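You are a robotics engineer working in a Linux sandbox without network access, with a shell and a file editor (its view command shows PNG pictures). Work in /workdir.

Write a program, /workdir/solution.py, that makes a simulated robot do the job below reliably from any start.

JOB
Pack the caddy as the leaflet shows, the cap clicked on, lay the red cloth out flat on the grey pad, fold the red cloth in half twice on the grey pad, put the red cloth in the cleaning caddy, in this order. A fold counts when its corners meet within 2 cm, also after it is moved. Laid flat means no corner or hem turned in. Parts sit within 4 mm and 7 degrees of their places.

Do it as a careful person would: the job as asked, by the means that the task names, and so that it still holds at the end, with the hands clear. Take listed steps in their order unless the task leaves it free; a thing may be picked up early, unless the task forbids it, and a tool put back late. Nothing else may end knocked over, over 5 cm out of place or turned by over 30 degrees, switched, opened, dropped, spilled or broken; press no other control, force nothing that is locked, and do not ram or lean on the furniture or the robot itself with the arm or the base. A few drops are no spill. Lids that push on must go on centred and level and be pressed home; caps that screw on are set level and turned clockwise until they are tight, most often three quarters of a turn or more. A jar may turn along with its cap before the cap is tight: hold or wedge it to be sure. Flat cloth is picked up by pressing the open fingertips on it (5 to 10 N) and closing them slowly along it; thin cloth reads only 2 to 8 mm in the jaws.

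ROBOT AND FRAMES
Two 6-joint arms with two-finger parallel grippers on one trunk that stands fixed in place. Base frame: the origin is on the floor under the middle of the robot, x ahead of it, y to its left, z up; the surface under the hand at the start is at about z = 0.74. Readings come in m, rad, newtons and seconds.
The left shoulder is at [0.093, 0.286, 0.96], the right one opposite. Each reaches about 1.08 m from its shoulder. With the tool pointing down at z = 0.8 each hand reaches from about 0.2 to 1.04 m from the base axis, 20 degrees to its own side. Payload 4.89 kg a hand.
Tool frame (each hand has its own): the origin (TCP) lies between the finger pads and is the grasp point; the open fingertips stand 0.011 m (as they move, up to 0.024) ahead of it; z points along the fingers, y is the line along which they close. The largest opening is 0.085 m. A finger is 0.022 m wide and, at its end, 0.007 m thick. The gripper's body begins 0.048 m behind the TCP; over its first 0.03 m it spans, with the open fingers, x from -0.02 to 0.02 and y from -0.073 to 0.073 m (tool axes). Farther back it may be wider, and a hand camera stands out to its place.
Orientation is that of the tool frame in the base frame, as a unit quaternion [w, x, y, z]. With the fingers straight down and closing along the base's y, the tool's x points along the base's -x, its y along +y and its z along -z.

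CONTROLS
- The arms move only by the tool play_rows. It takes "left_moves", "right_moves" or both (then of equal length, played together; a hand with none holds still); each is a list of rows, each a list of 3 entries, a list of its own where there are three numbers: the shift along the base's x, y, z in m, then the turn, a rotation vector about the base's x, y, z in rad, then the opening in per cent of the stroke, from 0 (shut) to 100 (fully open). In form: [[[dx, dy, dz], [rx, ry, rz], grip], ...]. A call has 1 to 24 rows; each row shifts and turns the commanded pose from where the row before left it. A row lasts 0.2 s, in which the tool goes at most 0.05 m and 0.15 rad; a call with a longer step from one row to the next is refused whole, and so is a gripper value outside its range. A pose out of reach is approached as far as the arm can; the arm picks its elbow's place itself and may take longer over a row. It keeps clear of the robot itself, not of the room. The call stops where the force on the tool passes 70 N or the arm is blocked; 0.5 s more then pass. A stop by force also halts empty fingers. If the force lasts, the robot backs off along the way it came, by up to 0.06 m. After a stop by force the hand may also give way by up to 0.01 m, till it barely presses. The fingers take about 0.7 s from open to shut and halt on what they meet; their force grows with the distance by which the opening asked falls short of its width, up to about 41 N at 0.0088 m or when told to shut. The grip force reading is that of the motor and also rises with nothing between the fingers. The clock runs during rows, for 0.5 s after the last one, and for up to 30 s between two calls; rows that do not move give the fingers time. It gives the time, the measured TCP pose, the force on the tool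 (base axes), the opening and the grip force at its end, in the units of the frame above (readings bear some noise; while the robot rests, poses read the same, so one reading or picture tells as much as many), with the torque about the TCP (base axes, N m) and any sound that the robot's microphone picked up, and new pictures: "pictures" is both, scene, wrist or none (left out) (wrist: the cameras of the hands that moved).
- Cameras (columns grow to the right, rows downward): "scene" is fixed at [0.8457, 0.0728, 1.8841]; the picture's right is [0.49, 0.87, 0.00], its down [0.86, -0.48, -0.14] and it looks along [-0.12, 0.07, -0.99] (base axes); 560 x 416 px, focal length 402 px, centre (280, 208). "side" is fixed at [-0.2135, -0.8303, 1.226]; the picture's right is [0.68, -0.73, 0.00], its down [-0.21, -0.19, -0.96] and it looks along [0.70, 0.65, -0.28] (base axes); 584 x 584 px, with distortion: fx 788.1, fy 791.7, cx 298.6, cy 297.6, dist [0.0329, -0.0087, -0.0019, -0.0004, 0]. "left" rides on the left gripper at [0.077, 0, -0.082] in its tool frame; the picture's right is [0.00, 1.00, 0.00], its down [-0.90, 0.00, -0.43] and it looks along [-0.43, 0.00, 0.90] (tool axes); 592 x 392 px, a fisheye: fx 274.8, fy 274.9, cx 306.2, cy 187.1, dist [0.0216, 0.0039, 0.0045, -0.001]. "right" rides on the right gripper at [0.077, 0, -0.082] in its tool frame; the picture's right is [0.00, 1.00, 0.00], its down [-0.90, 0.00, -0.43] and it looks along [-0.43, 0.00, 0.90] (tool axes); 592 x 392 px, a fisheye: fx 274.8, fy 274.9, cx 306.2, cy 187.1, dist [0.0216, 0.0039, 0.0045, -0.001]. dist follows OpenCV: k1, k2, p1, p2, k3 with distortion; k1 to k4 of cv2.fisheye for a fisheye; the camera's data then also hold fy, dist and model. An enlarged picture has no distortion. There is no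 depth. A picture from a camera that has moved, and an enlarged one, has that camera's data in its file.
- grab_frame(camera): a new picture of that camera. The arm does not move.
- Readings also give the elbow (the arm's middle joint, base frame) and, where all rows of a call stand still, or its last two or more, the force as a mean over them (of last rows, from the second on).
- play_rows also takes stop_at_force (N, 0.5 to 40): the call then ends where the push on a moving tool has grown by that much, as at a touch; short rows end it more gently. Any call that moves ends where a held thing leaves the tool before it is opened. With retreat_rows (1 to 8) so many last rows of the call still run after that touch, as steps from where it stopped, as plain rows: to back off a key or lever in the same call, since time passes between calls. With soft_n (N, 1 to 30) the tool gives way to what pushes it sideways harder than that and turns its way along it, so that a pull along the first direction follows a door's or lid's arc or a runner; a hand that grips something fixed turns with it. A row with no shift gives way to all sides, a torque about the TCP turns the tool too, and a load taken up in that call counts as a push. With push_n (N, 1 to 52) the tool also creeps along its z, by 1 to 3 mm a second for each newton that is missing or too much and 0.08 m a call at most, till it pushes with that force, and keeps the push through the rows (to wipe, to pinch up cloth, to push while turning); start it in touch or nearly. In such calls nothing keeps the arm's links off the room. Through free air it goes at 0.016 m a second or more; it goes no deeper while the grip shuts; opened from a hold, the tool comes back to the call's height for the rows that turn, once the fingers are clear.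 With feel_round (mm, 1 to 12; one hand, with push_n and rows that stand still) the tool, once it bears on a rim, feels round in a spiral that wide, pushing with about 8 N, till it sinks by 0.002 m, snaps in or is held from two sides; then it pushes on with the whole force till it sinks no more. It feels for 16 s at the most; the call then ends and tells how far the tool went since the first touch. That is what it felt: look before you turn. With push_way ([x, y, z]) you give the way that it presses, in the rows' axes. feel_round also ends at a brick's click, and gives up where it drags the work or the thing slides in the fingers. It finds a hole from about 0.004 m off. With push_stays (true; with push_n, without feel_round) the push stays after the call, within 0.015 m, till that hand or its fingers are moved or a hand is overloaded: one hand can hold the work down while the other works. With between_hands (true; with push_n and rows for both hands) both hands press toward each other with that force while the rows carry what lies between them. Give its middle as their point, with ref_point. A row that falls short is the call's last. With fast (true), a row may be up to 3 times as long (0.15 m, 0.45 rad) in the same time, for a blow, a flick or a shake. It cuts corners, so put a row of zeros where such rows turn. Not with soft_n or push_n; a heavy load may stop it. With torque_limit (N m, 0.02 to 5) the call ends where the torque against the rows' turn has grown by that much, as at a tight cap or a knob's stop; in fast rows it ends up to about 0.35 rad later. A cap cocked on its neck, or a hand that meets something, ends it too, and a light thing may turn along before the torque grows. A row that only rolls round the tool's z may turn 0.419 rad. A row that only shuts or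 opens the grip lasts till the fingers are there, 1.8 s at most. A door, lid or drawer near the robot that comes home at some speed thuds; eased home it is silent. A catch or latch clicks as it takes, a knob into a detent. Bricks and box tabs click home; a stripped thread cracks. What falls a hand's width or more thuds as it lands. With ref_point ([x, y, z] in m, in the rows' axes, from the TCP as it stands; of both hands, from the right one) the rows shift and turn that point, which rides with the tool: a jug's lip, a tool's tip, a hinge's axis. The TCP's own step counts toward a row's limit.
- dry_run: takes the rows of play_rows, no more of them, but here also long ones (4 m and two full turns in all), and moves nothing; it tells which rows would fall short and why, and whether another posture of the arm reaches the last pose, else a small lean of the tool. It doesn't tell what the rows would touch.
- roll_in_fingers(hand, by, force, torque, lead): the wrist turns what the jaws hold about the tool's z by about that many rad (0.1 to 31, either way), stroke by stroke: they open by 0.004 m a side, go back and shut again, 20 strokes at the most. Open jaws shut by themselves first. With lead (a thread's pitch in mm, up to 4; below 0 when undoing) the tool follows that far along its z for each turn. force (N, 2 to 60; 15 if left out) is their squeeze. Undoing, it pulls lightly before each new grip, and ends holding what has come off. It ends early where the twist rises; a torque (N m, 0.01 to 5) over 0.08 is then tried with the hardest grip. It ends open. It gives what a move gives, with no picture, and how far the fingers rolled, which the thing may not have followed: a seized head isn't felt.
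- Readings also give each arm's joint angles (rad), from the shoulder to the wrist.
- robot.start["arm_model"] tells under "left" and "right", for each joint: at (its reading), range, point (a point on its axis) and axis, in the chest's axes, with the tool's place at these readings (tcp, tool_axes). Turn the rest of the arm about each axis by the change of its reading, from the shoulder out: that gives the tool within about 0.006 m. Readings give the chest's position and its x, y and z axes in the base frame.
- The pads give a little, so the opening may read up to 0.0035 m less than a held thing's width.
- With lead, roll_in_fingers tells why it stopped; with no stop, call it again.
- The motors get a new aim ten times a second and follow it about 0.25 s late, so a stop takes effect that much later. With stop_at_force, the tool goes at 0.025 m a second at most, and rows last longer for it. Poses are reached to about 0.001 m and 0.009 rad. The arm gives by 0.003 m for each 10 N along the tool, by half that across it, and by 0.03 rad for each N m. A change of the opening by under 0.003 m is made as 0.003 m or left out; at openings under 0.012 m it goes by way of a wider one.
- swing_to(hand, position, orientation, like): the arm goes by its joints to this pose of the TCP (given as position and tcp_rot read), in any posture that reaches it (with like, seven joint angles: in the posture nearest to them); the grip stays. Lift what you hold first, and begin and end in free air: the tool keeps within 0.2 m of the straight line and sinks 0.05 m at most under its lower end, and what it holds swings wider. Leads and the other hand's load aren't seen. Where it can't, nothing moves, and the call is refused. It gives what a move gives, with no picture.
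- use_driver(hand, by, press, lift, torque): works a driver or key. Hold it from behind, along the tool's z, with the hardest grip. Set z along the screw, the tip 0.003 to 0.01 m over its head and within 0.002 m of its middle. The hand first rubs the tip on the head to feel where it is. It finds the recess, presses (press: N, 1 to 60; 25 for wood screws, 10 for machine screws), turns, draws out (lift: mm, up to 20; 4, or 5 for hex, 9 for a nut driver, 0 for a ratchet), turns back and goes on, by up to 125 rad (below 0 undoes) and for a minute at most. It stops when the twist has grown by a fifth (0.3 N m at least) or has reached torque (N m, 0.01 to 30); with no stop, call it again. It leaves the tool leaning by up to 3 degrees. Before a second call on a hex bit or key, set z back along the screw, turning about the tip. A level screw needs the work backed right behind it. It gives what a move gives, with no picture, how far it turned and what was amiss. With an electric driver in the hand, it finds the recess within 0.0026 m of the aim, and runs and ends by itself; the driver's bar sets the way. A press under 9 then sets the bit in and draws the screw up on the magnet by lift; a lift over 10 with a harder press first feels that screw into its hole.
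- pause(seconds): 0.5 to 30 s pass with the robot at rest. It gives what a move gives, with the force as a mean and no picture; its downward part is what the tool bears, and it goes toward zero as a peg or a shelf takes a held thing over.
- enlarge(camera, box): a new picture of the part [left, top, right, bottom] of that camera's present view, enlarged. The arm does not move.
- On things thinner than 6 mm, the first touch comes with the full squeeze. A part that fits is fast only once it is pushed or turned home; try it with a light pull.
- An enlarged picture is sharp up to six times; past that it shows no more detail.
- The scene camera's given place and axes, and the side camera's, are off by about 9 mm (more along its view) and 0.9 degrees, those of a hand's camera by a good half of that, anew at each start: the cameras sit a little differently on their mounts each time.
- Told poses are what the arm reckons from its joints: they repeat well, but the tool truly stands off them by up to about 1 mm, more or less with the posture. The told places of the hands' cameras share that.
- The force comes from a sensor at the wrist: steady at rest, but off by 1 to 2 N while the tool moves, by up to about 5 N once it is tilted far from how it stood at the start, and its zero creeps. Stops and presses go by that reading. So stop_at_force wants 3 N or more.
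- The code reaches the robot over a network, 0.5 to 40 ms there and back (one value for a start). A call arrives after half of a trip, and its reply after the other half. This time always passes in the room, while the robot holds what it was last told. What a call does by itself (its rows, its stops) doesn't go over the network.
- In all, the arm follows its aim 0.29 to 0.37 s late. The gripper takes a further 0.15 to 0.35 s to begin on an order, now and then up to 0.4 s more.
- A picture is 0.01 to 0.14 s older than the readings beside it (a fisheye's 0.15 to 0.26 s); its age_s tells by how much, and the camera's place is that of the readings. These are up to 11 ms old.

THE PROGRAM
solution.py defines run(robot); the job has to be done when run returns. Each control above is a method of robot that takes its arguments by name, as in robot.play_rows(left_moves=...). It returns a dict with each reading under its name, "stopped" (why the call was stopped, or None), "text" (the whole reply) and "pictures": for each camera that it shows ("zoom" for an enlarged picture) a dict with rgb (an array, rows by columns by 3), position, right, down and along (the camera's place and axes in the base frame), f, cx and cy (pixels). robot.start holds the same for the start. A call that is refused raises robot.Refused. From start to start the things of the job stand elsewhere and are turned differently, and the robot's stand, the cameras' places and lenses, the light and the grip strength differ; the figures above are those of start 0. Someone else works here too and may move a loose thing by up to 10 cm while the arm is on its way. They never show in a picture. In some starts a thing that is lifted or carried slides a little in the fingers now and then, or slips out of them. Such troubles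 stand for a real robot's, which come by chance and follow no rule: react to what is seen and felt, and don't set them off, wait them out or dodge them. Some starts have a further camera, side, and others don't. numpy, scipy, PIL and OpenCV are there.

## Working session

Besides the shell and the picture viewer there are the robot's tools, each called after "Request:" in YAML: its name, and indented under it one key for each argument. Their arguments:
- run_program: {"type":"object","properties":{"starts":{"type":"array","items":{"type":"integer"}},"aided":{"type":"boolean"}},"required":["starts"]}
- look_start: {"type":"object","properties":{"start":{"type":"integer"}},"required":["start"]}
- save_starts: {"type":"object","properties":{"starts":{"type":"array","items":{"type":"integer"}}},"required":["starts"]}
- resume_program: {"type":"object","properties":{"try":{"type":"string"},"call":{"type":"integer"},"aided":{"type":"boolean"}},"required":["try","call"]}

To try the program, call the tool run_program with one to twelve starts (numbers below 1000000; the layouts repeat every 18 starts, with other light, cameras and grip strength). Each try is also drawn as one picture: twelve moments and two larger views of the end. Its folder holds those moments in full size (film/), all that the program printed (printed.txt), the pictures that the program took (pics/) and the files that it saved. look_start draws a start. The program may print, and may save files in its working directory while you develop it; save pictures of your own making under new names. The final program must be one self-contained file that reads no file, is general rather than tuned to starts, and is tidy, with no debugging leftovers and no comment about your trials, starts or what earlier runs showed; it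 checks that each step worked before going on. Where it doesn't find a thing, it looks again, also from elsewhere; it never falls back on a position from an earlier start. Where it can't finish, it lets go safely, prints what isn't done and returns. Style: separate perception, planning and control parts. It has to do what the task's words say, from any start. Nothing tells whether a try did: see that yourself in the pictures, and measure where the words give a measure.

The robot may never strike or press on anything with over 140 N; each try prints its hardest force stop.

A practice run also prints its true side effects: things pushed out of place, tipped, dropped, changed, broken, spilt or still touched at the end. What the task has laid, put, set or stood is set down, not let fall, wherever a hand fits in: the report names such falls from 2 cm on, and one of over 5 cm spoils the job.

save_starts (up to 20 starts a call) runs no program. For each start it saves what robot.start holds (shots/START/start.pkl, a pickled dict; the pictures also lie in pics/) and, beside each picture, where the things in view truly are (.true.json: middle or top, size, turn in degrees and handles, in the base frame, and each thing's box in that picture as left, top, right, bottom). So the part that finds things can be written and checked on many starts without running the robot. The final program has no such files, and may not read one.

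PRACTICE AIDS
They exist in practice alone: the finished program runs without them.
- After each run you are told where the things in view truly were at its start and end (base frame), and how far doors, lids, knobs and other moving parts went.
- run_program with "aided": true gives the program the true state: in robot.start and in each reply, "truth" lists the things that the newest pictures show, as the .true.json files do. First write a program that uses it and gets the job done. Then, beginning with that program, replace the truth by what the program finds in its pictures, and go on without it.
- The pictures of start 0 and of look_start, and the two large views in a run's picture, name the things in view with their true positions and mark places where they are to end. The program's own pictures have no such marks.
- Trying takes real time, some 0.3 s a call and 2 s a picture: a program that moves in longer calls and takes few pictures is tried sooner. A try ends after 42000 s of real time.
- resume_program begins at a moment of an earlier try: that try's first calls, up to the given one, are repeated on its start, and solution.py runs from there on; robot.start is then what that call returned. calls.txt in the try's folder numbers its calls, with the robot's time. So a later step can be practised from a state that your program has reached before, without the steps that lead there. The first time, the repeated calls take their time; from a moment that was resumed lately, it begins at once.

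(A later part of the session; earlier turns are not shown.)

Request:
run_program:
  starts: [120,121,122,123,124,125,126,127,128,129,130,131]
  aided: false

```text
start 120: the program ran to its end; ended at 864 s after 447 calls; force stops 0; side effects: none; picture: runs/056_start120/film.png
truly, at the start (base frame, m): mister bottle middle [0.935, 0.408, 0.803], turned 85.0 degrees; felt eraser middle [0.944, 0.192, 0.782], turned -40.0 degrees; dusting brush middle [0.67, 0.219, 0.748], turned -2.0 degrees; mister cap middle [0.855, 0.239, 0.756], turned 142.0 degrees; red cloth middle [0.763, 0.275, 0.763], its own corners [[0.725, 0.362, 0.741], [0.812, 0.322, 0.746], [0.712, 0.166, 0.741], [0.714, 0.314, 0.741]], 21% lying open; grey pad top [0.78, -0.035, 0.744], turned -90.0 degrees; cleaning caddy top [0.739, -0.345, 0.746], turned -90.0 degrees
truly, at the end (base frame, m): mister bottle middle [0.876, -0.276, 0.811], turned -9.0 degrees; felt eraser middle [0.875, -0.347, 0.79], turned -90.0 degrees; dusting brush middle [0.874, -0.417, 0.816], turned 90.0 degrees; mister cap middle [0.876, -0.276, 0.864], turned -172.0 degrees; red cloth middle [0.738, -0.346, 0.751], its own corners [[0.671, -0.417, 0.757], [0.68, -0.412, 0.769], [0.673, -0.418, 0.747], [0.674, -0.417, 0.749]], 26% lying open; grey pad top [0.78, -0.035, 0.744], turned -90.0 degrees; cleaning caddy top [0.738, -0.345, 0.746], turned -90.0 degrees
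Trying again, as stopped in row 4 (left hand): the held thing left the tool; the commanded pose is now the measured one.
The job is done.

start 121: the program ran to its end; ended at 747 s after 387 calls; force stops 0; side effects: none; picture: runs/056_start121/film.png
truly, at the start (base frame, m): mister bottle middle [0.846, 0.19, 0.803], turned -123.0 degrees; felt eraser middle [0.95, 0.264, 0.782], turned 72.0 degrees; dusting brush middle [0.652, 0.276, 0.748], turned 16.0 degrees; mister cap middle [0.962, 0.385, 0.756], turned 24.0 degrees; red cloth middle [0.777, 0.235, 0.761], its own corners [[0.769, 0.342, 0.743], [0.82, 0.262, 0.749], [0.714, 0.131, 0.745], [0.745, 0.286, 0.745]], 23% lying open; grey pad top [0.78, -0.035, 0.744], turned -90.0 degrees; cleaning caddy top [0.739, -0.345, 0.746], turned -90.0 degrees; cleaning caddy middle [0.77, -0.345, 0.761], turned -90.0 degrees
truly, at the end (base frame, m): mister bottle middle [0.875, -0.277, 0.811], turned -60.0 degrees; felt eraser middle [0.876, -0.348, 0.79], turned -90.0 degrees; dusting brush middle [0.875, -0.417, 0.816], turned 90.0 degrees; mister cap middle [0.875, -0.277, 0.864], turned 36.0 degrees; red cloth middle [0.734, -0.347, 0.754], its own corners [[0.685, -0.424, 0.747], [0.685, -0.424, 0.749], [0.662, -0.419, 0.747], [0.666, -0.419, 0.749]], 24% lying open; grey pad top [0.78, -0.035, 0.744], turned -90.0 degrees; cleaning caddy top [0.738, -0.345, 0.746], turned -90.0 degrees
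The job is done.

start 122: the program ran to its end; ended at 778 s after 414 calls; force stops 0; side effects: none; picture: runs/056_start122/film.png
truly, at the start (base frame, m): mister bottle middle [0.966, 0.336, 0.803], turned -56.0 degrees; felt eraser middle [0.881, 0.32, 0.782], turned 16.0 degrees; dusting brush middle [0.67, 0.315, 0.748], turned -1.0 degrees; mister cap middle [0.853, 0.474, 0.756], turned -134.0 degrees; red cloth middle [0.77, 0.326, 0.76], its own corners [[0.752, 0.408, 0.741], [0.825, 0.367, 0.744], [0.707, 0.207, 0.745], [0.738, 0.363, 0.744]], 21% lying open; grey pad top [0.78, 0.065, 0.744], turned -90.0 degrees; cleaning caddy top [0.739, -0.245, 0.746], turned -90.0 degrees
truly, at the end (base frame, m): mister bottle middle [0.875, -0.177, 0.811], turned -165.0 degrees; felt eraser middle [0.876, -0.248, 0.79], turned -90.0 degrees; dusting brush middle [0.875, -0.316, 0.816], turned 90.0 degrees; mister cap middle [0.875, -0.177, 0.864], turned -94.0 degrees; red cloth middle [0.74, -0.248, 0.753], its own corners [[0.798, -0.323, 0.747], [0.798, -0.319, 0.765], [0.801, -0.325, 0.759], [0.801, -0.324, 0.752]], 24% lying open; grey pad top [0.78, 0.065, 0.744], turned -90.0 degrees; cleaning caddy top [0.739, -0.245, 0.746], turned -90.0 degrees
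The job is done.

start 123: the program ran to its end; ended at 673 s after 364 calls; force stops 0; side effects: none; picture: runs/056_start123/film.png
truly, at the start (base frame, m): mister bottle middle [0.899, 0.187, 0.803], turned -171.0 degrees; felt eraser middle [0.865, 0.321, 0.782], turned 153.0 degrees; dusting brush middle [0.67, 0.141, 0.748], turned -2.0 degrees; mister cap middle [0.928, 0.096, 0.756], turned 155.0 degrees; red cloth middle [0.785, 0.144, 0.76], its own corners [[0.76, 0.228, 0.741], [0.833, 0.201, 0.749], [0.728, 0.027, 0.745], [0.72, 0.173, 0.742]], 22% lying open; grey pad top [0.78, -0.135, 0.744], turned -90.0 degrees; cleaning caddy top [0.739, -0.445, 0.746], turned -90.0 degrees; cleaning caddy middle [0.77, -0.445, 0.761], turned -90.0 degrees
truly, at the end (base frame, m): mister bottle middle [0.876, -0.377, 0.811], turned -137.0 degrees; felt eraser middle [0.875, -0.447, 0.79], turned 90.0 degrees; dusting brush middle [0.876, -0.516, 0.816], turned 91.0 degrees; mister cap middle [0.876, -0.377, 0.864], turned -148.0 degrees; red cloth middle [0.744, -0.446, 0.753], its own corners [[0.681, -0.523, 0.747], [0.682, -0.522, 0.749], [0.682, -0.522, 0.753], [0.686, -0.522, 0.754]], 24% lying open; grey pad top [0.78, -0.135, 0.744], turned -90.0 degrees; cleaning caddy top [0.739, -0.444, 0.746], turned -90.0 degrees
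The job is done.

start 124: the program ran to its end; ended at 648 s after 337 calls; force stops 0; side effects: none; picture: runs/056_start124/film.png
truly, at the start (base frame, m): mister bottle middle [0.935, 0.304, 0.803], turned 102.0 degrees; felt eraser middle [0.88, 0.221, 0.782], turned 28.0 degrees; dusting brush middle [0.651, 0.297, 0.748], turned -15.0 degrees; mister cap middle [0.929, 0.367, 0.756], turned 81.0 degrees; red cloth middle [0.749, 0.262, 0.758], its own corners [[0.729, 0.353, 0.741], [0.8, 0.31, 0.752], [0.706, 0.132, 0.745], [0.693, 0.292, 0.741]], 24% lying open; grey pad top [0.78, -0.035, 0.744], turned -90.0 degrees; cleaning caddy top [0.739, -0.345, 0.746], turned -90.0 degrees; cleaning caddy middle [0.77, -0.345, 0.761], turned -90.0 degrees
truly, at the end (base frame, m): mister bottle middle [0.876, -0.275, 0.811], turned 9.0 degrees; felt eraser middle [0.875, -0.347, 0.79], turned 90.0 degrees; dusting brush middle [0.875, -0.417, 0.816], turned 90.0 degrees; mister cap middle [0.876, -0.275, 0.864], turned 98.0 degrees; red cloth middle [0.74, -0.35, 0.75], its own corners [[0.67, -0.419, 0.752], [0.678, -0.421, 0.747], [0.668, -0.419, 0.755], [0.671, -0.42, 0.753]], 26% lying open; grey pad top [0.78, -0.035, 0.744], turned -90.0 degrees; cleaning caddy top [0.738, -0.344, 0.746], turned -90.0 degrees
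The job is done.

start 125: the program ran to its end; ended at 1129 s after 554 calls; force stops 0; side effects: none; picture: runs/056_start125/film.png
truly, at the start (base frame, m): mister bottle middle [0.934, 0.249, 0.803], turned 88.0 degrees; felt eraser middle [0.935, 0.324, 0.782], turned 151.0 degrees; dusting brush middle [0.71, 0.229, 0.748], turned -12.0 degrees; mister cap middle [1.045, 0.284, 0.756], turned 84.0 degrees; red cloth middle [0.838, 0.253, 0.76], its own corners [[0.816, 0.359, 0.744], [0.872, 0.284, 0.748], [0.784, 0.141, 0.745], [0.799, 0.302, 0.755]], 22% lying open; grey pad top [0.83, -0.035, 0.744], turned -90.0 degrees; cleaning caddy top [0.789, -0.345, 0.746], turned -90.0 degrees; cleaning caddy middle [0.82, -0.345, 0.761], turned -90.0 degrees
truly, at the end (base frame, m): mister bottle middle [0.926, -0.277, 0.811], turned -28.0 degrees; felt eraser middle [0.925, -0.349, 0.79], turned -90.0 degrees; dusting brush middle [0.925, -0.416, 0.816], turned 90.0 degrees; mister cap middle [0.926, -0.277, 0.864], turned -22.0 degrees; red cloth middle [0.784, -0.352, 0.75], its own corners [[0.72, -0.426, 0.747], [0.717, -0.42, 0.762], [0.719, -0.423, 0.757], [0.714, -0.42, 0.758]], 26% lying open; grey pad top [0.83, -0.035, 0.744], turned -90.0 degrees; cleaning caddy top [0.789, -0.345, 0.746], turned -90.0 degrees
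The job is done.

start 126: the program ran to its end; ended at 608 s after 336 calls; force stops 0; side effects: none; picture: runs/056_start126/film.png
truly, at the start (base frame, m): mister bottle middle [0.941, 0.324, 0.803], turned 94.0 degrees; felt eraser middle [1.09, 0.382, 0.782], turned -89.0 degrees; dusting brush middle [0.65, 0.346, 0.748], turned 19.0 degrees; mister cap middle [0.953, 0.391, 0.756], turned -151.0 degrees; red cloth middle [0.791, 0.266, 0.763], its own corners [[0.757, 0.362, 0.745], [0.829, 0.303, 0.746], [0.745, 0.141, 0.745], [0.738, 0.3, 0.745]], 21% lying open; grey pad top [0.78, 0.015, 0.744], turned -90.0 degrees; cleaning caddy top [0.739, -0.295, 0.746], turned -90.0 degrees; cleaning caddy middle [0.77, -0.295, 0.761], turned -90.0 degrees
truly, at the end (base frame, m): mister bottle middle [0.876, -0.227, 0.811], turned 113.0 degrees; felt eraser middle [0.876, -0.298, 0.79], turned 90.0 degrees; dusting brush middle [0.875, -0.367, 0.816], turned 90.0 degrees; mister cap middle [0.876, -0.227, 0.864], turned -135.0 degrees; red cloth middle [0.744, -0.3, 0.752], its own corners [[0.805, -0.366, 0.753], [0.807, -0.373, 0.752], [0.81, -0.372, 0.747], [0.803, -0.369, 0.769]], 25% lying open; grey pad top [0.78, 0.015, 0.744], turned -90.0 degrees; cleaning caddy top [0.739, -0.295, 0.746], turned -90.0 degrees
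The job is done.

start 127: the program ran to its end; ended at 653 s after 360 calls; force stops 0; side effects: none; picture: runs/056_start127/film.png
truly, at the start (base frame, m): mister bottle middle [0.873, 0.126, 0.803], turned -28.0 degrees; felt eraser middle [0.895, 0.226, 0.782], turned 117.0 degrees; dusting brush middle [0.643, 0.143, 0.748], turned -9.0 degrees; mister cap middle [1.01, 0.216, 0.756], turned -95.0 degrees; red cloth middle [0.766, 0.156, 0.76], its own corners [[0.742, 0.245, 0.741], [0.815, 0.197, 0.743], [0.712, 0.036, 0.746], [0.723, 0.21, 0.745]], 25% lying open; grey pad top [0.78, -0.135, 0.744], turned -90.0 degrees; cleaning caddy top [0.739, -0.445, 0.746], turned -90.0 degrees; cleaning caddy middle [0.77, -0.445, 0.761], turned -90.0 degrees
truly, at the end (base frame, m): mister bottle middle [0.877, -0.377, 0.811], turned 6.0 degrees; felt eraser middle [0.876, -0.448, 0.79], turned -90.0 degrees; dusting brush middle [0.876, -0.518, 0.816], turned 90.0 degrees; mister cap middle [0.877, -0.377, 0.864], turned 137.0 degrees; red cloth middle [0.741, -0.447, 0.751], its own corners [[0.677, -0.521, 0.748], [0.683, -0.524, 0.755], [0.681, -0.53, 0.752], [0.679, -0.521, 0.75]], 26% lying open; grey pad top [0.78, -0.135, 0.744], turned -90.0 degrees; cleaning caddy top [0.739, -0.445, 0.746], turned -90.0 degrees
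The job is done.

start 128: the program ran to its end; ended at 678 s after 359 calls; force stops 0; side effects: none; picture: runs/056_start128/film.png
truly, at the start (base frame, m): mister bottle middle [0.909, 0.217, 0.803], turned 104.0 degrees; felt eraser middle [0.918, 0.321, 0.782], turned 35.0 degrees; dusting brush middle [0.65, 0.216, 0.748], turned 7.0 degrees; mister cap middle [0.862, 0.388, 0.756], turned -33.0 degrees; red cloth middle [0.778, 0.311, 0.758], its own corners [[0.756, 0.39, 0.741], [0.832, 0.36, 0.742], [0.735, 0.175, 0.741], [0.736, 0.346, 0.753]], 23% lying open; grey pad top [0.78, -0.035, 0.744], turned -90.0 degrees; cleaning caddy top [0.739, -0.345, 0.746], turned -90.0 degrees; cleaning caddy middle [0.77, -0.345, 0.761], turned -90.0 degrees; caddy leaflet middle [1.07, -0.105, 0.873], turned -86.0 degrees
truly, at the end (base frame, m): mister bottle middle [0.874, -0.28, 0.811], turned 65.0 degrees; felt eraser middle [0.874, -0.35, 0.79], turned -90.0 degrees; dusting brush middle [0.874, -0.419, 0.816], turned 90.0 degrees; mister cap middle [0.874, -0.28, 0.864], turned 4.0 degrees; red cloth middle [0.737, -0.347, 0.75], its own corners [[0.672, -0.419, 0.747], [0.674, -0.42, 0.755], [0.674, -0.425, 0.751], [0.669, -0.42, 0.749]], 26% lying open; grey pad top [0.78, -0.035, 0.744], turned -90.0 degrees; cleaning caddy top [0.738, -0.347, 0.746], turned -90.0 degrees
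The job is done.

start 129: the program ran to its end; ended at 824 s after 424 calls; force stops 0; side effects: none; picture: runs/056_start129/film.png
truly, at the start (base frame, m): mister bottle middle [0.936, 0.342, 0.803], turned -80.0 degrees; felt eraser middle [0.865, 0.233, 0.782], turned -20.0 degrees; dusting brush middle [0.635, 0.234, 0.748], turned 0.0 degrees; mister cap middle [0.938, 0.273, 0.756], turned 91.0 degrees; red cloth middle [0.752, 0.245, 0.761], its own corners [[0.73, 0.343, 0.741], [0.803, 0.286, 0.745], [0.703, 0.123, 0.745], [0.709, 0.281, 0.741]], 24% lying open; grey pad top [0.78, -0.035, 0.744], turned -90.0 degrees; cleaning caddy top [0.739, -0.345, 0.746], turned -90.0 degrees; cleaning caddy middle [0.77, -0.345, 0.761], turned -90.0 degrees
truly, at the end (base frame, m): mister bottle middle [0.874, -0.279, 0.811], turned 160.0 degrees; felt eraser middle [0.874, -0.35, 0.79], turned -90.0 degrees; dusting brush middle [0.874, -0.419, 0.816], turned 90.0 degrees; mister cap middle [0.874, -0.279, 0.864], turned 114.0 degrees; red cloth middle [0.739, -0.353, 0.75], its own corners [[0.675, -0.425, 0.758], [0.672, -0.421, 0.758], [0.672, -0.424, 0.747], [0.67, -0.422, 0.757]], 26% lying open; grey pad top [0.78, -0.035, 0.744], turned -90.0 degrees; cleaning caddy top [0.738, -0.346, 0.746], turned -90.0 degrees
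Trying again, as stopped in row 4 (right hand): the held thing left the tool; the commanded pose is now the measured one.
The job is done.

start 130: the program ran to its end; ended at 978 s after 495 calls; force stops 0; side effects: none; picture: runs/056_start130/film.png
truly, at the start (base frame, m): mister bottle middle [0.999, 0.258, 0.803], turned 115.0 degrees; felt eraser middle [0.88, 0.371, 0.782], turned 124.0 degrees; dusting brush middle [0.647, 0.316, 0.748], turned 2.0 degrees; mister cap middle [0.874, 0.462, 0.756], turned 97.0 degrees; red cloth middle [0.792, 0.27, 0.763], its own corners [[0.771, 0.365, 0.745], [0.838, 0.308, 0.743], [0.728, 0.152, 0.745], [0.765, 0.315, 0.785]], 16% lying open; grey pad top [0.78, 0.015, 0.744], turned -90.0 degrees; cleaning caddy top [0.739, -0.295, 0.746], turned -90.0 degrees
truly, at the end (base frame, m): mister bottle middle [0.876, -0.227, 0.811], turned 125.0 degrees; felt eraser middle [0.874, -0.298, 0.79], turned -90.0 degrees; dusting brush middle [0.875, -0.367, 0.816], turned 90.0 degrees; mister cap middle [0.876, -0.227, 0.864], turned 123.0 degrees; red cloth middle [0.743, -0.301, 0.75], its own corners [[0.809, -0.373, 0.752], [0.807, -0.371, 0.755], [0.81, -0.369, 0.747], [0.812, -0.374, 0.751]], 26% lying open; grey pad top [0.78, 0.015, 0.744], turned -90.0 degrees; cleaning caddy top [0.739, -0.295, 0.746], turned -90.0 degrees
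Trying again, as the fingers do not hold the dusting brush.
The job is done.

start 131: the program ran to its end; ended at 624 s after 345 calls; force stops 0; side effects: none; picture: runs/056_start131/film.png
truly, at the start (base frame, m): mister bottle middle [0.967, 0.272, 0.803], turned -65.0 degrees; felt eraser middle [0.939, 0.184, 0.782], turned 85.0 degrees; dusting brush middle [0.707, 0.253, 0.748], turned -3.0 degrees; mister cap middle [0.895, 0.136, 0.756], turned 79.0 degrees; red cloth middle [0.798, 0.196, 0.758], its own corners [[0.782, 0.296, 0.741], [0.85, 0.235, 0.748], [0.751, 0.074, 0.745], [0.76, 0.241, 0.743]], 24% lying open; grey pad top [0.83, -0.085, 0.744], turned -90.0 degrees; cleaning caddy top [0.789, -0.395, 0.746], turned -90.0 degrees; cleaning caddy middle [0.82, -0.395, 0.761], turned -90.0 degrees
truly, at the end (base frame, m): mister bottle middle [0.926, -0.326, 0.811], turned -171.0 degrees; felt eraser middle [0.925, -0.397, 0.79], turned -90.0 degrees; dusting brush middle [0.925, -0.468, 0.816], turned 90.0 degrees; mister cap middle [0.926, -0.326, 0.864], turned 117.0 degrees; red cloth middle [0.79, -0.401, 0.75], its own corners [[0.721, -0.472, 0.748], [0.728, -0.473, 0.747], [0.721, -0.47, 0.753], [0.722, -0.473, 0.75]], 26% lying open; grey pad top [0.83, -0.085, 0.744], turned -90.0 degrees; cleaning caddy top [0.789, -0.395, 0.746], turned -90.0 degrees
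The job is done.
```

```bash
cd /workdir/dev; cmp ../solution.py ../v/solution_056.py && echo "solution.py is the build that ran"; cat > t23.py <<'EOF'
import numpy as np
from scipy.spatial.distance import pdist
C={120:[[0.671,-0.417,0.757],[0.68,-0.412,0.769],[0.673,-0.418,0.747],[0.674,-0.417,0.749]],
121:[[0.685,-0.424,0.747],[0.685,-0.424,0.749],[0.662,-0.419,0.747],[0.666,-0.419,0.749]],
122:[[0.798,-0.323,0.747],[0.798,-0.319,0.765],[0.801,-0.325,0.759],[0.801,-0.324,0.752]],
123:[[0.681,-0.523,0.747],[0.682,-0.522,0.749],[0.682,-0.522,0.753],[0.686,-0.522,0.754]],
124:[[0.67,-0.419,0.752],[0.678,-0.421,0.747],[0.668,-0.419,0.755],[0.671,-0.42,0.753]],
125:[[0.72,-0.426,0.747],[0.717,-0.42,0.762],[0.719,-0.423,0.757],[0.714,-0.42,0.758]],
126:[[0.805,-0.366,0.753],[0.807,-0.373,0.752],[0.81,-0.372,0.747],[0.803,-0.369,0.769]],
127:[[0.677,-0.521,0.748],[0.683,-0.524,0.755],[0.681,-0.53,0.752],[0.679,-0.521,0.75]],
128:[[0.672,-0.419,0.747],[0.674,-0.42,0.755],[0.674,-0.425,0.751],[0.669,-0.42,0.749]],
129:[[0.675,-0.425,0.758],[0.672,-0.421,0.758],[0.672,-0.424,0.747],[0.67,-0.422,0.757]],
130:[[0.809,-0.373,0.752],[0.807,-0.371,0.755],[0.81,-0.369,0.747],[0.812,-0.374,0.751]],
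131:[[0.721,-0.472,0.748],[0.728,-0.473,0.747],[0.721,-0.47,0.753],[0.722,-0.473,0.75]]}
for k,c in C.items():
    c=np.array(c)*1000; print(k,'widest pair: in space %.1f, from above %.1f mm'%(pdist(c).max(),pdist(c[:,:2]).max()))
EOF
python3 t23.py; F=""; for s in 120 121 122 126; do F="$F $(ls ../runs/056_start$s/pics/*_zoom.png | sort -V | tail -3 | tr '\n' ' ')"; done; python3 mont.py ../v/a.png 3 480 $F; cat src/80_fold.py
```

```text
solution.py is the build that ran
120 widest pair: in space 23.9, from above 10.3 mm
121 widest pair: in space 23.6, from above 23.5 mm
122 widest pair: in space 18.4, from above 6.7 mm
123 widest pair: in space 8.7, from above 5.1 mm
124 widest pair: in space 13.0, from above 10.2 mm
125 widest pair: in space 16.4, from above 8.5 mm
126 widest pair: in space 23.3, from above 7.8 mm
127 widest pair: in space 10.6, from above 9.8 mm
128 widest pair: in space 8.3, from above 7.1 mm
129 widest pair: in space 11.4, from above 5.8 mm
130 widest pair: in space 8.8, from above 5.8 mm
131 widest pair: in space 9.7, from above 7.6 mm
# ======================================================================================
# Control: spreading, folding and stowing the cloth
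# ======================================================================================

PINCH_FORCE = 7.0
# Least openings of the shut jaws with two plies of cloth between them, as in a pinch, and with four.
TWO_PLIES, FOUR_PLIES = 0.0017, 0.0034


class Pincher:
    """Takes hold of cloth, carries it and lets it go."""

    def __init__(self, rig, room, survey):
        self.rig, self.room, self.survey = rig, room, survey
        self.planner = self.sheet = None

    def inspect(self):
        """Looks at the cloth and at what stands round it, with the hands out of the way."""
        self.sheet = self.survey.cloth()
        self.planner = ClothPlanner(self.rig.arms, self.room)
        inspected(self, self.sheet)  #D
        return self.sheet

    def holding(self, hand):
        return self.rig.asked[hand] == 0.0 and 0.0012 < self.rig.gap(hand) < 0.03

    def follow(self, steps, gaps=None, **options):
        """Takes the hands through a list of holds; returns the last."""
        path = self.planner.path(steps, 0.0 if gaps is None else gaps)
        self.rig.move(path, None if gaps is None else dict.fromkeys(path, gaps), **options)
        return steps[-1]

    def carry(self, steps, **options):
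        """The same with the cloth in the fingers."""
        holds = self.follow(steps, **options)
        if not all(map(self.holding, holds)):
            raise Trouble("the cloth has slipped from the fingers")
        return holds

    def press(self, hand, force):
        """Lowers the hand from just over the cloth till it pushes on it."""
        rig = self.rig
        idle = rig.force(hand)[2]
        for _ in range(3):
            rig.grip({hand: rig.asked[hand]}, rows=6, push_n=force, push_way=[0, 0, -1])
            if rig.force(hand)[2] - idle > 0.65 * force:
                break
        log("  press", hand, balance(rig, hand))  #D

    def pinch(self, holds):
        """Presses the open fingertips on the cloth, shuts them along it and lifts it a little."""
        rig, empty, lifted = self.rig, list(holds), {}
        for hand in sorted(holds, key=lambda h: -holds[h].p[0]):
            rig.travel(hand, holds[hand].opened().pose(PINCH_GAP).raised(PINCH_HOVER), PINCH_GAP)
        for gap in PINCH_GAP + np.array([0.0, 0.006, 0.012]):
            for hand in empty:
                pose = holds[hand].opened().pose(gap)
                if gap > PINCH_GAP:
                    rig.move({hand: pose.raised(PINCH_HOVER)}, {hand: gap}, step=0.01)
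                rig.move({hand: pose.raised(0.006)}, step=0.01, stop_at_force=5.0)
                self.press(hand, PINCH_FORCE)
            self.gather({hand: holds[hand] for hand in empty}, gap)
            lifted.update({h: holds[h].at(Hold.of(rig.pose(h)).p + 0.018 * UP) for h in empty})
            try:
                rig.move({h: lifted[h].pose() for h in empty}, step=0.005)
            except Stopped:
                rig.rest()
            pinched(rig, holds)  #D
            empty = [hand for hand in holds if rig.gap(hand) < TWO_PLIES]
            if not empty:
                return lifted
        raise Trouble("the fingers did not catch the cloth")

    def gather(self, holds, gap):
        """Shuts the pressed fingers slowly, rubbing a little; they rise as they grow longer."""
        rig, parts = self.rig, np.minimum(np.arange(1, 14) / 10, 1.0)
        gaps = np.where(gap * (1 - parts) > 0.012, gap * (1 - parts), 0.0)
        rise = finger_reach(0.0) - finger_reach(gap) - 0.0008
        rig.play({h: [rig.pose(h).shifted(t * (hold.draw * hold.line + rise * UP)
                                          + 0.0006 * (i % 2) * heading(hold.yaw)) for i, t in enumerate(parts)]
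                  for h, hold in holds.items()}, dict.fromkeys(holds, gaps))

    def lay_down(self, holds, end):
        """Lowers the pinched cloth to the end holds, or till a hand bears on it, and lets it go."""
        self.carry(course(holds, end, 3), stop_at_force=8.0)
        self.unpinch({h: hold.shifted(max(Hold.of(self.rig.pose(h)).p[2] - hold.p[2], 0.0) * UP)
                      for h, hold in end.items()})

    def unpinch(self, holds):
        """Opens the fingers on the cloth as they were shut, which smooths the pinch out, and lifts them."""
        for gap in np.arange(PINCH_GAP, 0.013, -0.008):
            opened = {h: hold.toward(hold.opened(), gap / PINCH_GAP) for h, hold in holds.items()}
            if self.planner.allows(opened, gap):
                break
        gaps = np.maximum(gap * np.minimum(np.arange(2, 10) / 7, 1.0), 0.012)
        self.follow([holds] + course(holds, opened, 7), gaps)
        self.withdraw(opened)

    def withdraw(self, holds):
        """Lifts the empty hands; the robot may take the end of their push for a loss, and stop."""
        gap = max(self.rig.asked[hand] for hand in holds)
        try:
            self.follow([shifted(holds, PINCH_HOVER * UP)], [gap])
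        except Stopped:
            self.follow([shifted(holds, PINCH_HOVER * UP)], [gap])

    def free_hands(self):
        """Frees the hands after trouble; cloth that hangs from one of them is laid on the pad."""
        rig, pad = self.rig, self.room.pad
        holder = next((hand for hand in HANDS if self.holding(hand)
                       and rig.pose(hand).p[2] > pad.p[2] + 0.07), None)
        for hand in HANDS:
            if hand != holder and not rig.parked(hand):
                rig.grip({hand: max(rig.gap(hand), 0.03)})
                clear = rig.arms[hand].drawn_in(backed_off(rig.pose(hand), 0.04))
                rig.move({hand: [clear, rig.arms[hand].drawn_in(clear.raised(0.03))]}, step=0.015)
                rig.park(hand)
        if holder:
            try:
                self.follow(self.planner.trailing({holder: Hold.of(rig.pose(holder))}))
            finally:
                self.unpinch({holder: Hold.of(rig.pose(holder))})


class Spreader(Pincher):
    """Lays the cloth flat on the pad."""

    def __init__(self, rig, room, survey):
        super().__init__(rig, room, survey)
        self.opener, self.smoothed, self.near_misses = Opener(), False, 0

    def lay_flat(self):
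        """Works on the cloth till it lies flat on the pad; returns its Quad."""
        self.near_misses = 0
        for _ in self.rig.attempts(60):
            sheet = self.inspect()
            try:
                quad = Quad(sheet) if sheet.share > 0.9 else None
                if not self.improve(sheet, quad):
                    return quad
            except Trouble as trouble:
                log("TROUBLE", trouble)  #D
                print("Trying again, as %s." % trouble)
                self.free_hands()
        raise Hopeless("the cloth does not lie flat")

    def improve(self, sheet, quad):
        """Does what the cloth needs next; tells whether it needed anything.

        Cloth that keeps measuring all but flat is given a little leeway, as the camera may be to blame.
        """
        pad, leeway = self.room.pad, 0.001 * min(self.near_misses // 3, 3)
        if sheet.share > 0.96 and not self.smoothed and not quad.flaw(0, 0.012) and quad.tucked.max() > 0.01:
            self.smoothed = True
            self.smooth(quad, int(np.argmax(quad.tucked)))
        elif quad and not quad.flaw(0, leeway):
            if np.abs(pad.inverse().apply(quad.corners)[:, :2]).max() < Pad.SIDE / 2 - 0.002:
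                return False
            self.slide(quad, int(np.argmax(quad.outs @ (pad.p - quad.middle))))
        elif any(map(self.open_out, self.opener.grabs(sheet, quad))):
            self.near_misses += sheet.share > 0.96
        else:
            raise Trouble("the hands cannot reach the cloth")
        return True

    def smooth(self, quad, corner):
        """Unrolls a corner that is turned in, and presses it down."""
        (ironing, drawing), steps = self.planner.wringing(quad, corner)
        log("  SMOOTH", ironing, quad.corners[corner], quad.tucked)  #D
        holds = self.drag(steps, [drawing])
        shot(self.rig, "wrung", holds[ironing].p, 0.15)  #D
        self.press(ironing, PINCH_FORCE)
        self.withdraw(holds)

    def open_out(self, grab):
        """Lifts the cloth by a grab and lays it down again; tells whether the hands could reach it."""
        alone = len(grab.places) == 1
        carry = self.planner.hauling(grab) if alone else self.planner.spreading(grab)
        if carry is None:
            return False
        planned(self, carry)  #D
        holds, self.smoothed = self.pinch(carry.start), False
        if alone:
            *steps, end = self.planner.trailing(holds)
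            self.opener.note(grab, end, [])
            self.lay_down(self.carry(steps), end)
        else:
            span = self.stretch(carry, holds)
            doubled = [hand for hand in HANDS if self.rig.gap(hand) > FOUR_PLIES]
            self.opener.note(grab, spanned(carry.end, span), doubled)
            self.lay_out(grab, carry, span)
        return True

    def stretch(self, carry, holds):
        """Takes the pinched cloth aloft and draws it taut; returns how far apart the hands then are."""
        rig = self.rig
        span = min(np.linalg.norm(holds["left"].p - holds["right"].p) - 0.002, 0.26)
        holds = self.carry(course(holds, carry.aloft(spanned(carry.end, span)), 20, 0.5))
        if not 0.22 < span < 0.25:
            rig.rest()
            apart = course(holds, spanned(holds, 0.42), int((0.42 - span) / 0.005))
            self.carry([holds] + list(itertools.takewhile(self.planner.allows, apart)), stop_at_force=3.0)
            span = np.linalg.norm(Hold.of(rig.pose("left")).p - Hold.of(rig.pose("right")).p) - 0.003
        hung(rig, span)  #D
        return span

    def lay_out(self, grab, carry, span):
        """Trails the hanging cloth over the pad and lets it go: a bundle well inside, a sheet past the edge."""
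        end = shifted(spanned(carry.end, span), max(span / 2 - 0.15, 0.0) * self.room.pad.R[:, 1])
        hang = 0.252 + min(grab.unseen / 3, 0.06)
        high, touching, trailing = carry.aloft(end), carry.aloft(end, hang), carry.hanging(end, 0.2, hang - 0.035)
        low = self.carry(course(high, touching, 4) + course(touching, trailing, 7)
                         + course(trailing, shifted(end, 0.012 * UP), 13))
        hem = at_height(middle_of(low), middle_of(end)[2])
        sheet = self.survey.cloth_round(hem - 0.14 * carry.way, 0.4)
        log("  extent", [round(sheet.breadth(hem, -carry.way, d), 3) for d in (0.1, 0.2, 0.22)], grab.drape); sheet.share and inspected(self, sheet)  #D
        if grab.drape and sheet.breadth(hem, -carry.way, 0.205) > 0.24:
            self.unpinch(self.carry(course(low, self.planner.beyond_brink(end, 0.035), 7)))
            self.slide(Quad(self.inspect()), 0)
        elif not sheet.breadth(hem, -carry.way, 0.12):
            back = shifted(end, -0.08 * carry.way)
            self.lay_down(self.carry(course(low, shifted(back, 0.03 * UP), 6)), back)
        else:
            self.lay_down(low, end)

    def slide(self, quad, edge):
        """Draws the cloth by this edge to the pad's middle."""
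        self.withdraw(self.drag(self.planner.sliding(quad, edge), HANDS))

    def drag(self, steps, pressing):
        """Takes the shut fingertips through the holds, with these hands pressed on the cloth."""
        rig, above = self.rig, shifted(steps[0], PINCH_HOVER * UP)
        for hand, pose in sorted(self.planner.poses(above).items(), key=lambda item: -item[1].p[0]):
            rig.travel(hand, pose, 0.0)
        self.follow(course(above, {h: hold.shifted(0.005 * (h in pressing) * UP) for h, hold in steps[0].items()}, 4))
        for hand in pressing:
            self.press(hand, 4.0)
        depth = {h: (Hold.of(rig.pose(h)).p[2] - steps[0][h].p[2]) * UP for h in HANDS}
        return self.follow([{h: hold.shifted(depth[h]) for h, hold in holds.items()} for holds in steps + steps[-1:]])


class Folder(Spreader):
    """Folds the flat cloth and stows it, and looks at it after each step."""

    def fold_once(self, quad):
        """Folds the flat cloth in half; returns its Quad, and the hand and hold that keep an end of its spine."""
        keeper = HANDS[int(self.room.pad.p[1] < -0.02)]
        carry, free = self.planner.folding(quad, keeper), other_hand(keeper)
        if carry is None:
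            raise Trouble("the hands cannot reach the cloth's middle line")
        planned(self, carry)  #D
        self.opener = Opener(favoured=-carry.way)
        carry.end = self.carry(self.planner.doubling(carry, self.pinch(carry.start)))
        shot(self.rig, "down", middle_of(carry.end) - 0.05 * carry.way)  #D
        self.slip_off(free, carry.end[free], 0.045 * carry.way - 0.003 * UP, 0.045)
        waiting = self.planner.clamping(free, carry.end[keeper].p, carry.way, SIDES[keeper])
        self.rig.travel(free, waiting.shifted(-CLAMP_RUN * carry.way).pose(), CLAMP_GAP)
        middle = at_height(middle_of(carry.end) - 0.06 * carry.way, self.room.pad.p[2] + 0.002)
        return self.checked(self.survey.cloth_round(middle, 0.4), 1), keeper, carry.end[keeper]

    def checked(self, sheet, folds):
        """The Quad of a sheet that should be neatly folded so many times."""
        sheet.share and inspected(self, sheet); log("FOLD", folds, corner_spread(self.rig)); checkpoint(self.rig, "fold%d" % folds)  #D
        if abs(sheet.share * 2 ** folds - 1) > 0.25:
            raise Trouble("the cloth is not folded in half")
        quad = Quad(sheet)
        if quad.flaw(folds):
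            raise Trouble("the fold is not neat: " + quad.flaw(folds))
        return quad

    def slip_off(self, hand, hold, run, gap=0.022):
        """Opens the fingers a little and draws them off the cloth's edge."""
        self.follow([{hand: hold}] * 5, np.minimum(gap, [0.022, 0.022, 0.03, 0.038, 0.046]))
        self.withdraw(self.follow(course({hand: hold}, {hand: hold.shifted(run)}, 6), [gap] * 6))

    def clamp(self, hand, stages, least):
        """Shuts the level fingers on all plies of a hem that juts out over the table's edge; returns the hold.

        The fingers come in at the first stage and go through the others; each is (rows, hold, opening).
        """
        rig, hold = self.rig, stages[-1][1]
        poses, gaps = self.planner.staged(stages)
        back = -CLAMP_RUN * unit(at_height(poses[0].R[:, 2], 0.0))
        for _ in range(2):
            rig.travel(hand, poses[0].shifted(back), gaps[0])
            rig.move({hand: poses[0]}, step=0.012, stop_at_force=6.0)
            tipshot(rig, [hand], "open", 0.0, 0.12)  #D
            rig.play({hand: poses[1:-1]}, {hand: gaps[1:-1]})
            tipshot(rig, [hand], "combed", 0.0, 0.12)  #D
            rig.move({hand: poses[-1]}, {hand: gaps[-1]})
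            rig.grip({hand: 0.0})
            pinched(rig, [hand]); shot(rig, "clamp", hold.p, 0.2)  #D
            if rig.gap(hand) > least:
                return hold
            rig.grip({hand: gaps[0]})
            rig.move({hand: poses[-1].shifted(back)}, step=0.012)
        raise Trouble("the fingers did not catch all plies")

    def fold_again(self, quad, keeper, spine):
        """Takes the jutting corners, and turns that end of the doubled cloth over onto the other."""
        planner, free, side = self.planner, other_hand(keeper), SIDES[keeper]
        near, far = quad.corners[[2, 3][::int(side)]]
        outward = unit(near - far)
        way = side * np.cross(outward, UP)
        corners = self.clamp(free, planner.combing(free, near - 0.012 * outward, way, side), TWO_PLIES)
        holds = {keeper: spine, free: corners}
        steps, lay = planner.turning_over(holds, keeper, (near + far) / 2, way), quad.sheet.end(far, -outward, way)
        self.carry(steps[:14])
        shot(self.rig, "mid", quad.middle + 0.05 * UP, 0.35)  #D
        sheet = self.survey.cloth_round(far + 0.07 * (way + outward), 0.26)
        sheet.share and inspected(self, sheet)  #D
        lies = sheet.end(far, -outward, way)
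        log("  crept", lay.p, lies.p, np.degrees(bearing((lies @ lay.inverse()).R[:, 0])))  #D
        holds = self.carry(planner.steered(steps[14:], lies.shifted(LEAD @ [-way, outward]) @ lay.inverse()))
        shot(self.rig, "over", middle_of(holds), 0.25)  #D
        self.opener = Opener(corner=lies.p)
        self.slip_off(keeper, holds[keeper], 0.03 * way + 0.012 * UP)
        self.slip_off(free, holds[free], -0.028 * way + 0.012 * UP)
        quad = self.checked(self.inspect(), 2)
        log("  corners off", np.linalg.norm((quad.corners - lies.p)[:, :2], axis=1).min())  #D
        if np.linalg.norm((quad.corners - lies.p)[:, :2], axis=1).min() > 0.017:
            raise Trouble("the upper corners lie past the lower ones")
        return quad

    def shove(self, hand, steps):
        """Sets the open fingers on the pad behind the folded cloth, and takes them through the holds."""
        rig, pose = self.rig, steps[0][hand].pose(SHOVE_GAP)
        rig.travel(hand, pose.raised(PINCH_HOVER), SHOVE_GAP)
        rig.move({hand: pose.raised(0.004)}, step=0.012, stop_at_force=5.0)
        self.press(hand, 3.0)
        sunk = (rig.pose(hand).p[2] - pose.p[2] + 0.0005) * UP
        steps = [shifted(holds, sunk) for holds in steps]
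        self.follow(steps + steps[-1:], [SHOVE_GAP] * (len(steps) + 1))
        shot(rig, "shoved", middle_of(steps[-1]) - 0.06 * self.room.pad.R[:, 0], 0.25)  #D
        self.withdraw(self.follow([shifted(steps[-1], 0.008 * self.room.pad.R[:, 0] + 0.002 * UP)], [SHOVE_GAP]))

    def take_folded(self, quad, aside):
        """Brings the folded cloth's hems over the table's edge and clamps them, this far left of their middle."""
        depth = (quad.midpoint(0) - quad.midpoint(2)) @ quad.outs[0]

        def grip():
            return quad.midpoint(0) + aside * np.cross(UP, quad.outs[0]) - depth * quad.outs[0]

        way, dent = self.room.pad.R[:, 0], 0.004
        for _ in range(4):
            self.shove(*self.planner.shoving(quad, grip(), way, JUT + dent))
            quad = Quad(self.inspect())
            way, short = quad.outs[0], self.planner.inside(grip()) + JUT
            log("  jut", JUT - short, "skew", math.degrees(bearing(way)))  #D
            if short < 0.009:
                return self.clamp("right", self.planner.scooping("right", grip(), way, -1), FOUR_PLIES)
            dent = min(dent + short / 3, 0.01)
        raise Trouble("the folded cloth does not come to the table's edge")

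    def stow(self, quad, open_side):
        """Lays the folded cloth in the caddy's tray; its corners lie to the left (1) or right (-1)."""
        room, aside = self.room, open_side * OFF_MIDDLE
        hold = self.take_folded(quad, aside)
        self.opener = Opener()
        holds = self.carry(self.planner.ferrying(self.planner.stowing(hold, aside)))
        shot(self.rig, "ferry", self.rig.pose("right").p - 0.08 * UP)  #D
        self.survey.track_caddy(Box(Pose(holds["right"].p - 0.08 * UP), (0.2, 0.2, 0.18), is_round=True))
        self.planner = ClothPlanner(self.rig.arms, room)
        carry = self.planner.stowing(hold, aside)
        holds = self.carry(self.planner.bedding(carry, holds))
        shot(self.rig, "down", room.caddy.apply(Caddy.TRAY_MIDDLE))  #D
        self.slip_off("right", holds["right"], 0.018 * carry.way + 0.02 * UP)
        sheet = self.inspect()
        shot(self.rig, "stowed", room.caddy.apply(Caddy.TRAY_MIDDLE))  #D
        log("STOWED", corner_spread(self.rig)); checkpoint(self.rig, "stowed")  #D
        if np.abs(room.caddy.inverse().apply(sheet.outline) - Caddy.TRAY_MIDDLE)[:, :2].max() > 0.118:
            raise Trouble("the cloth does not lie inside the tray")
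        if not 0.2 < sheet.share < 0.3 or Quad(sheet).blunt.max() > 0.04:
            raise Trouble("the cloth has come out of its folds")
```

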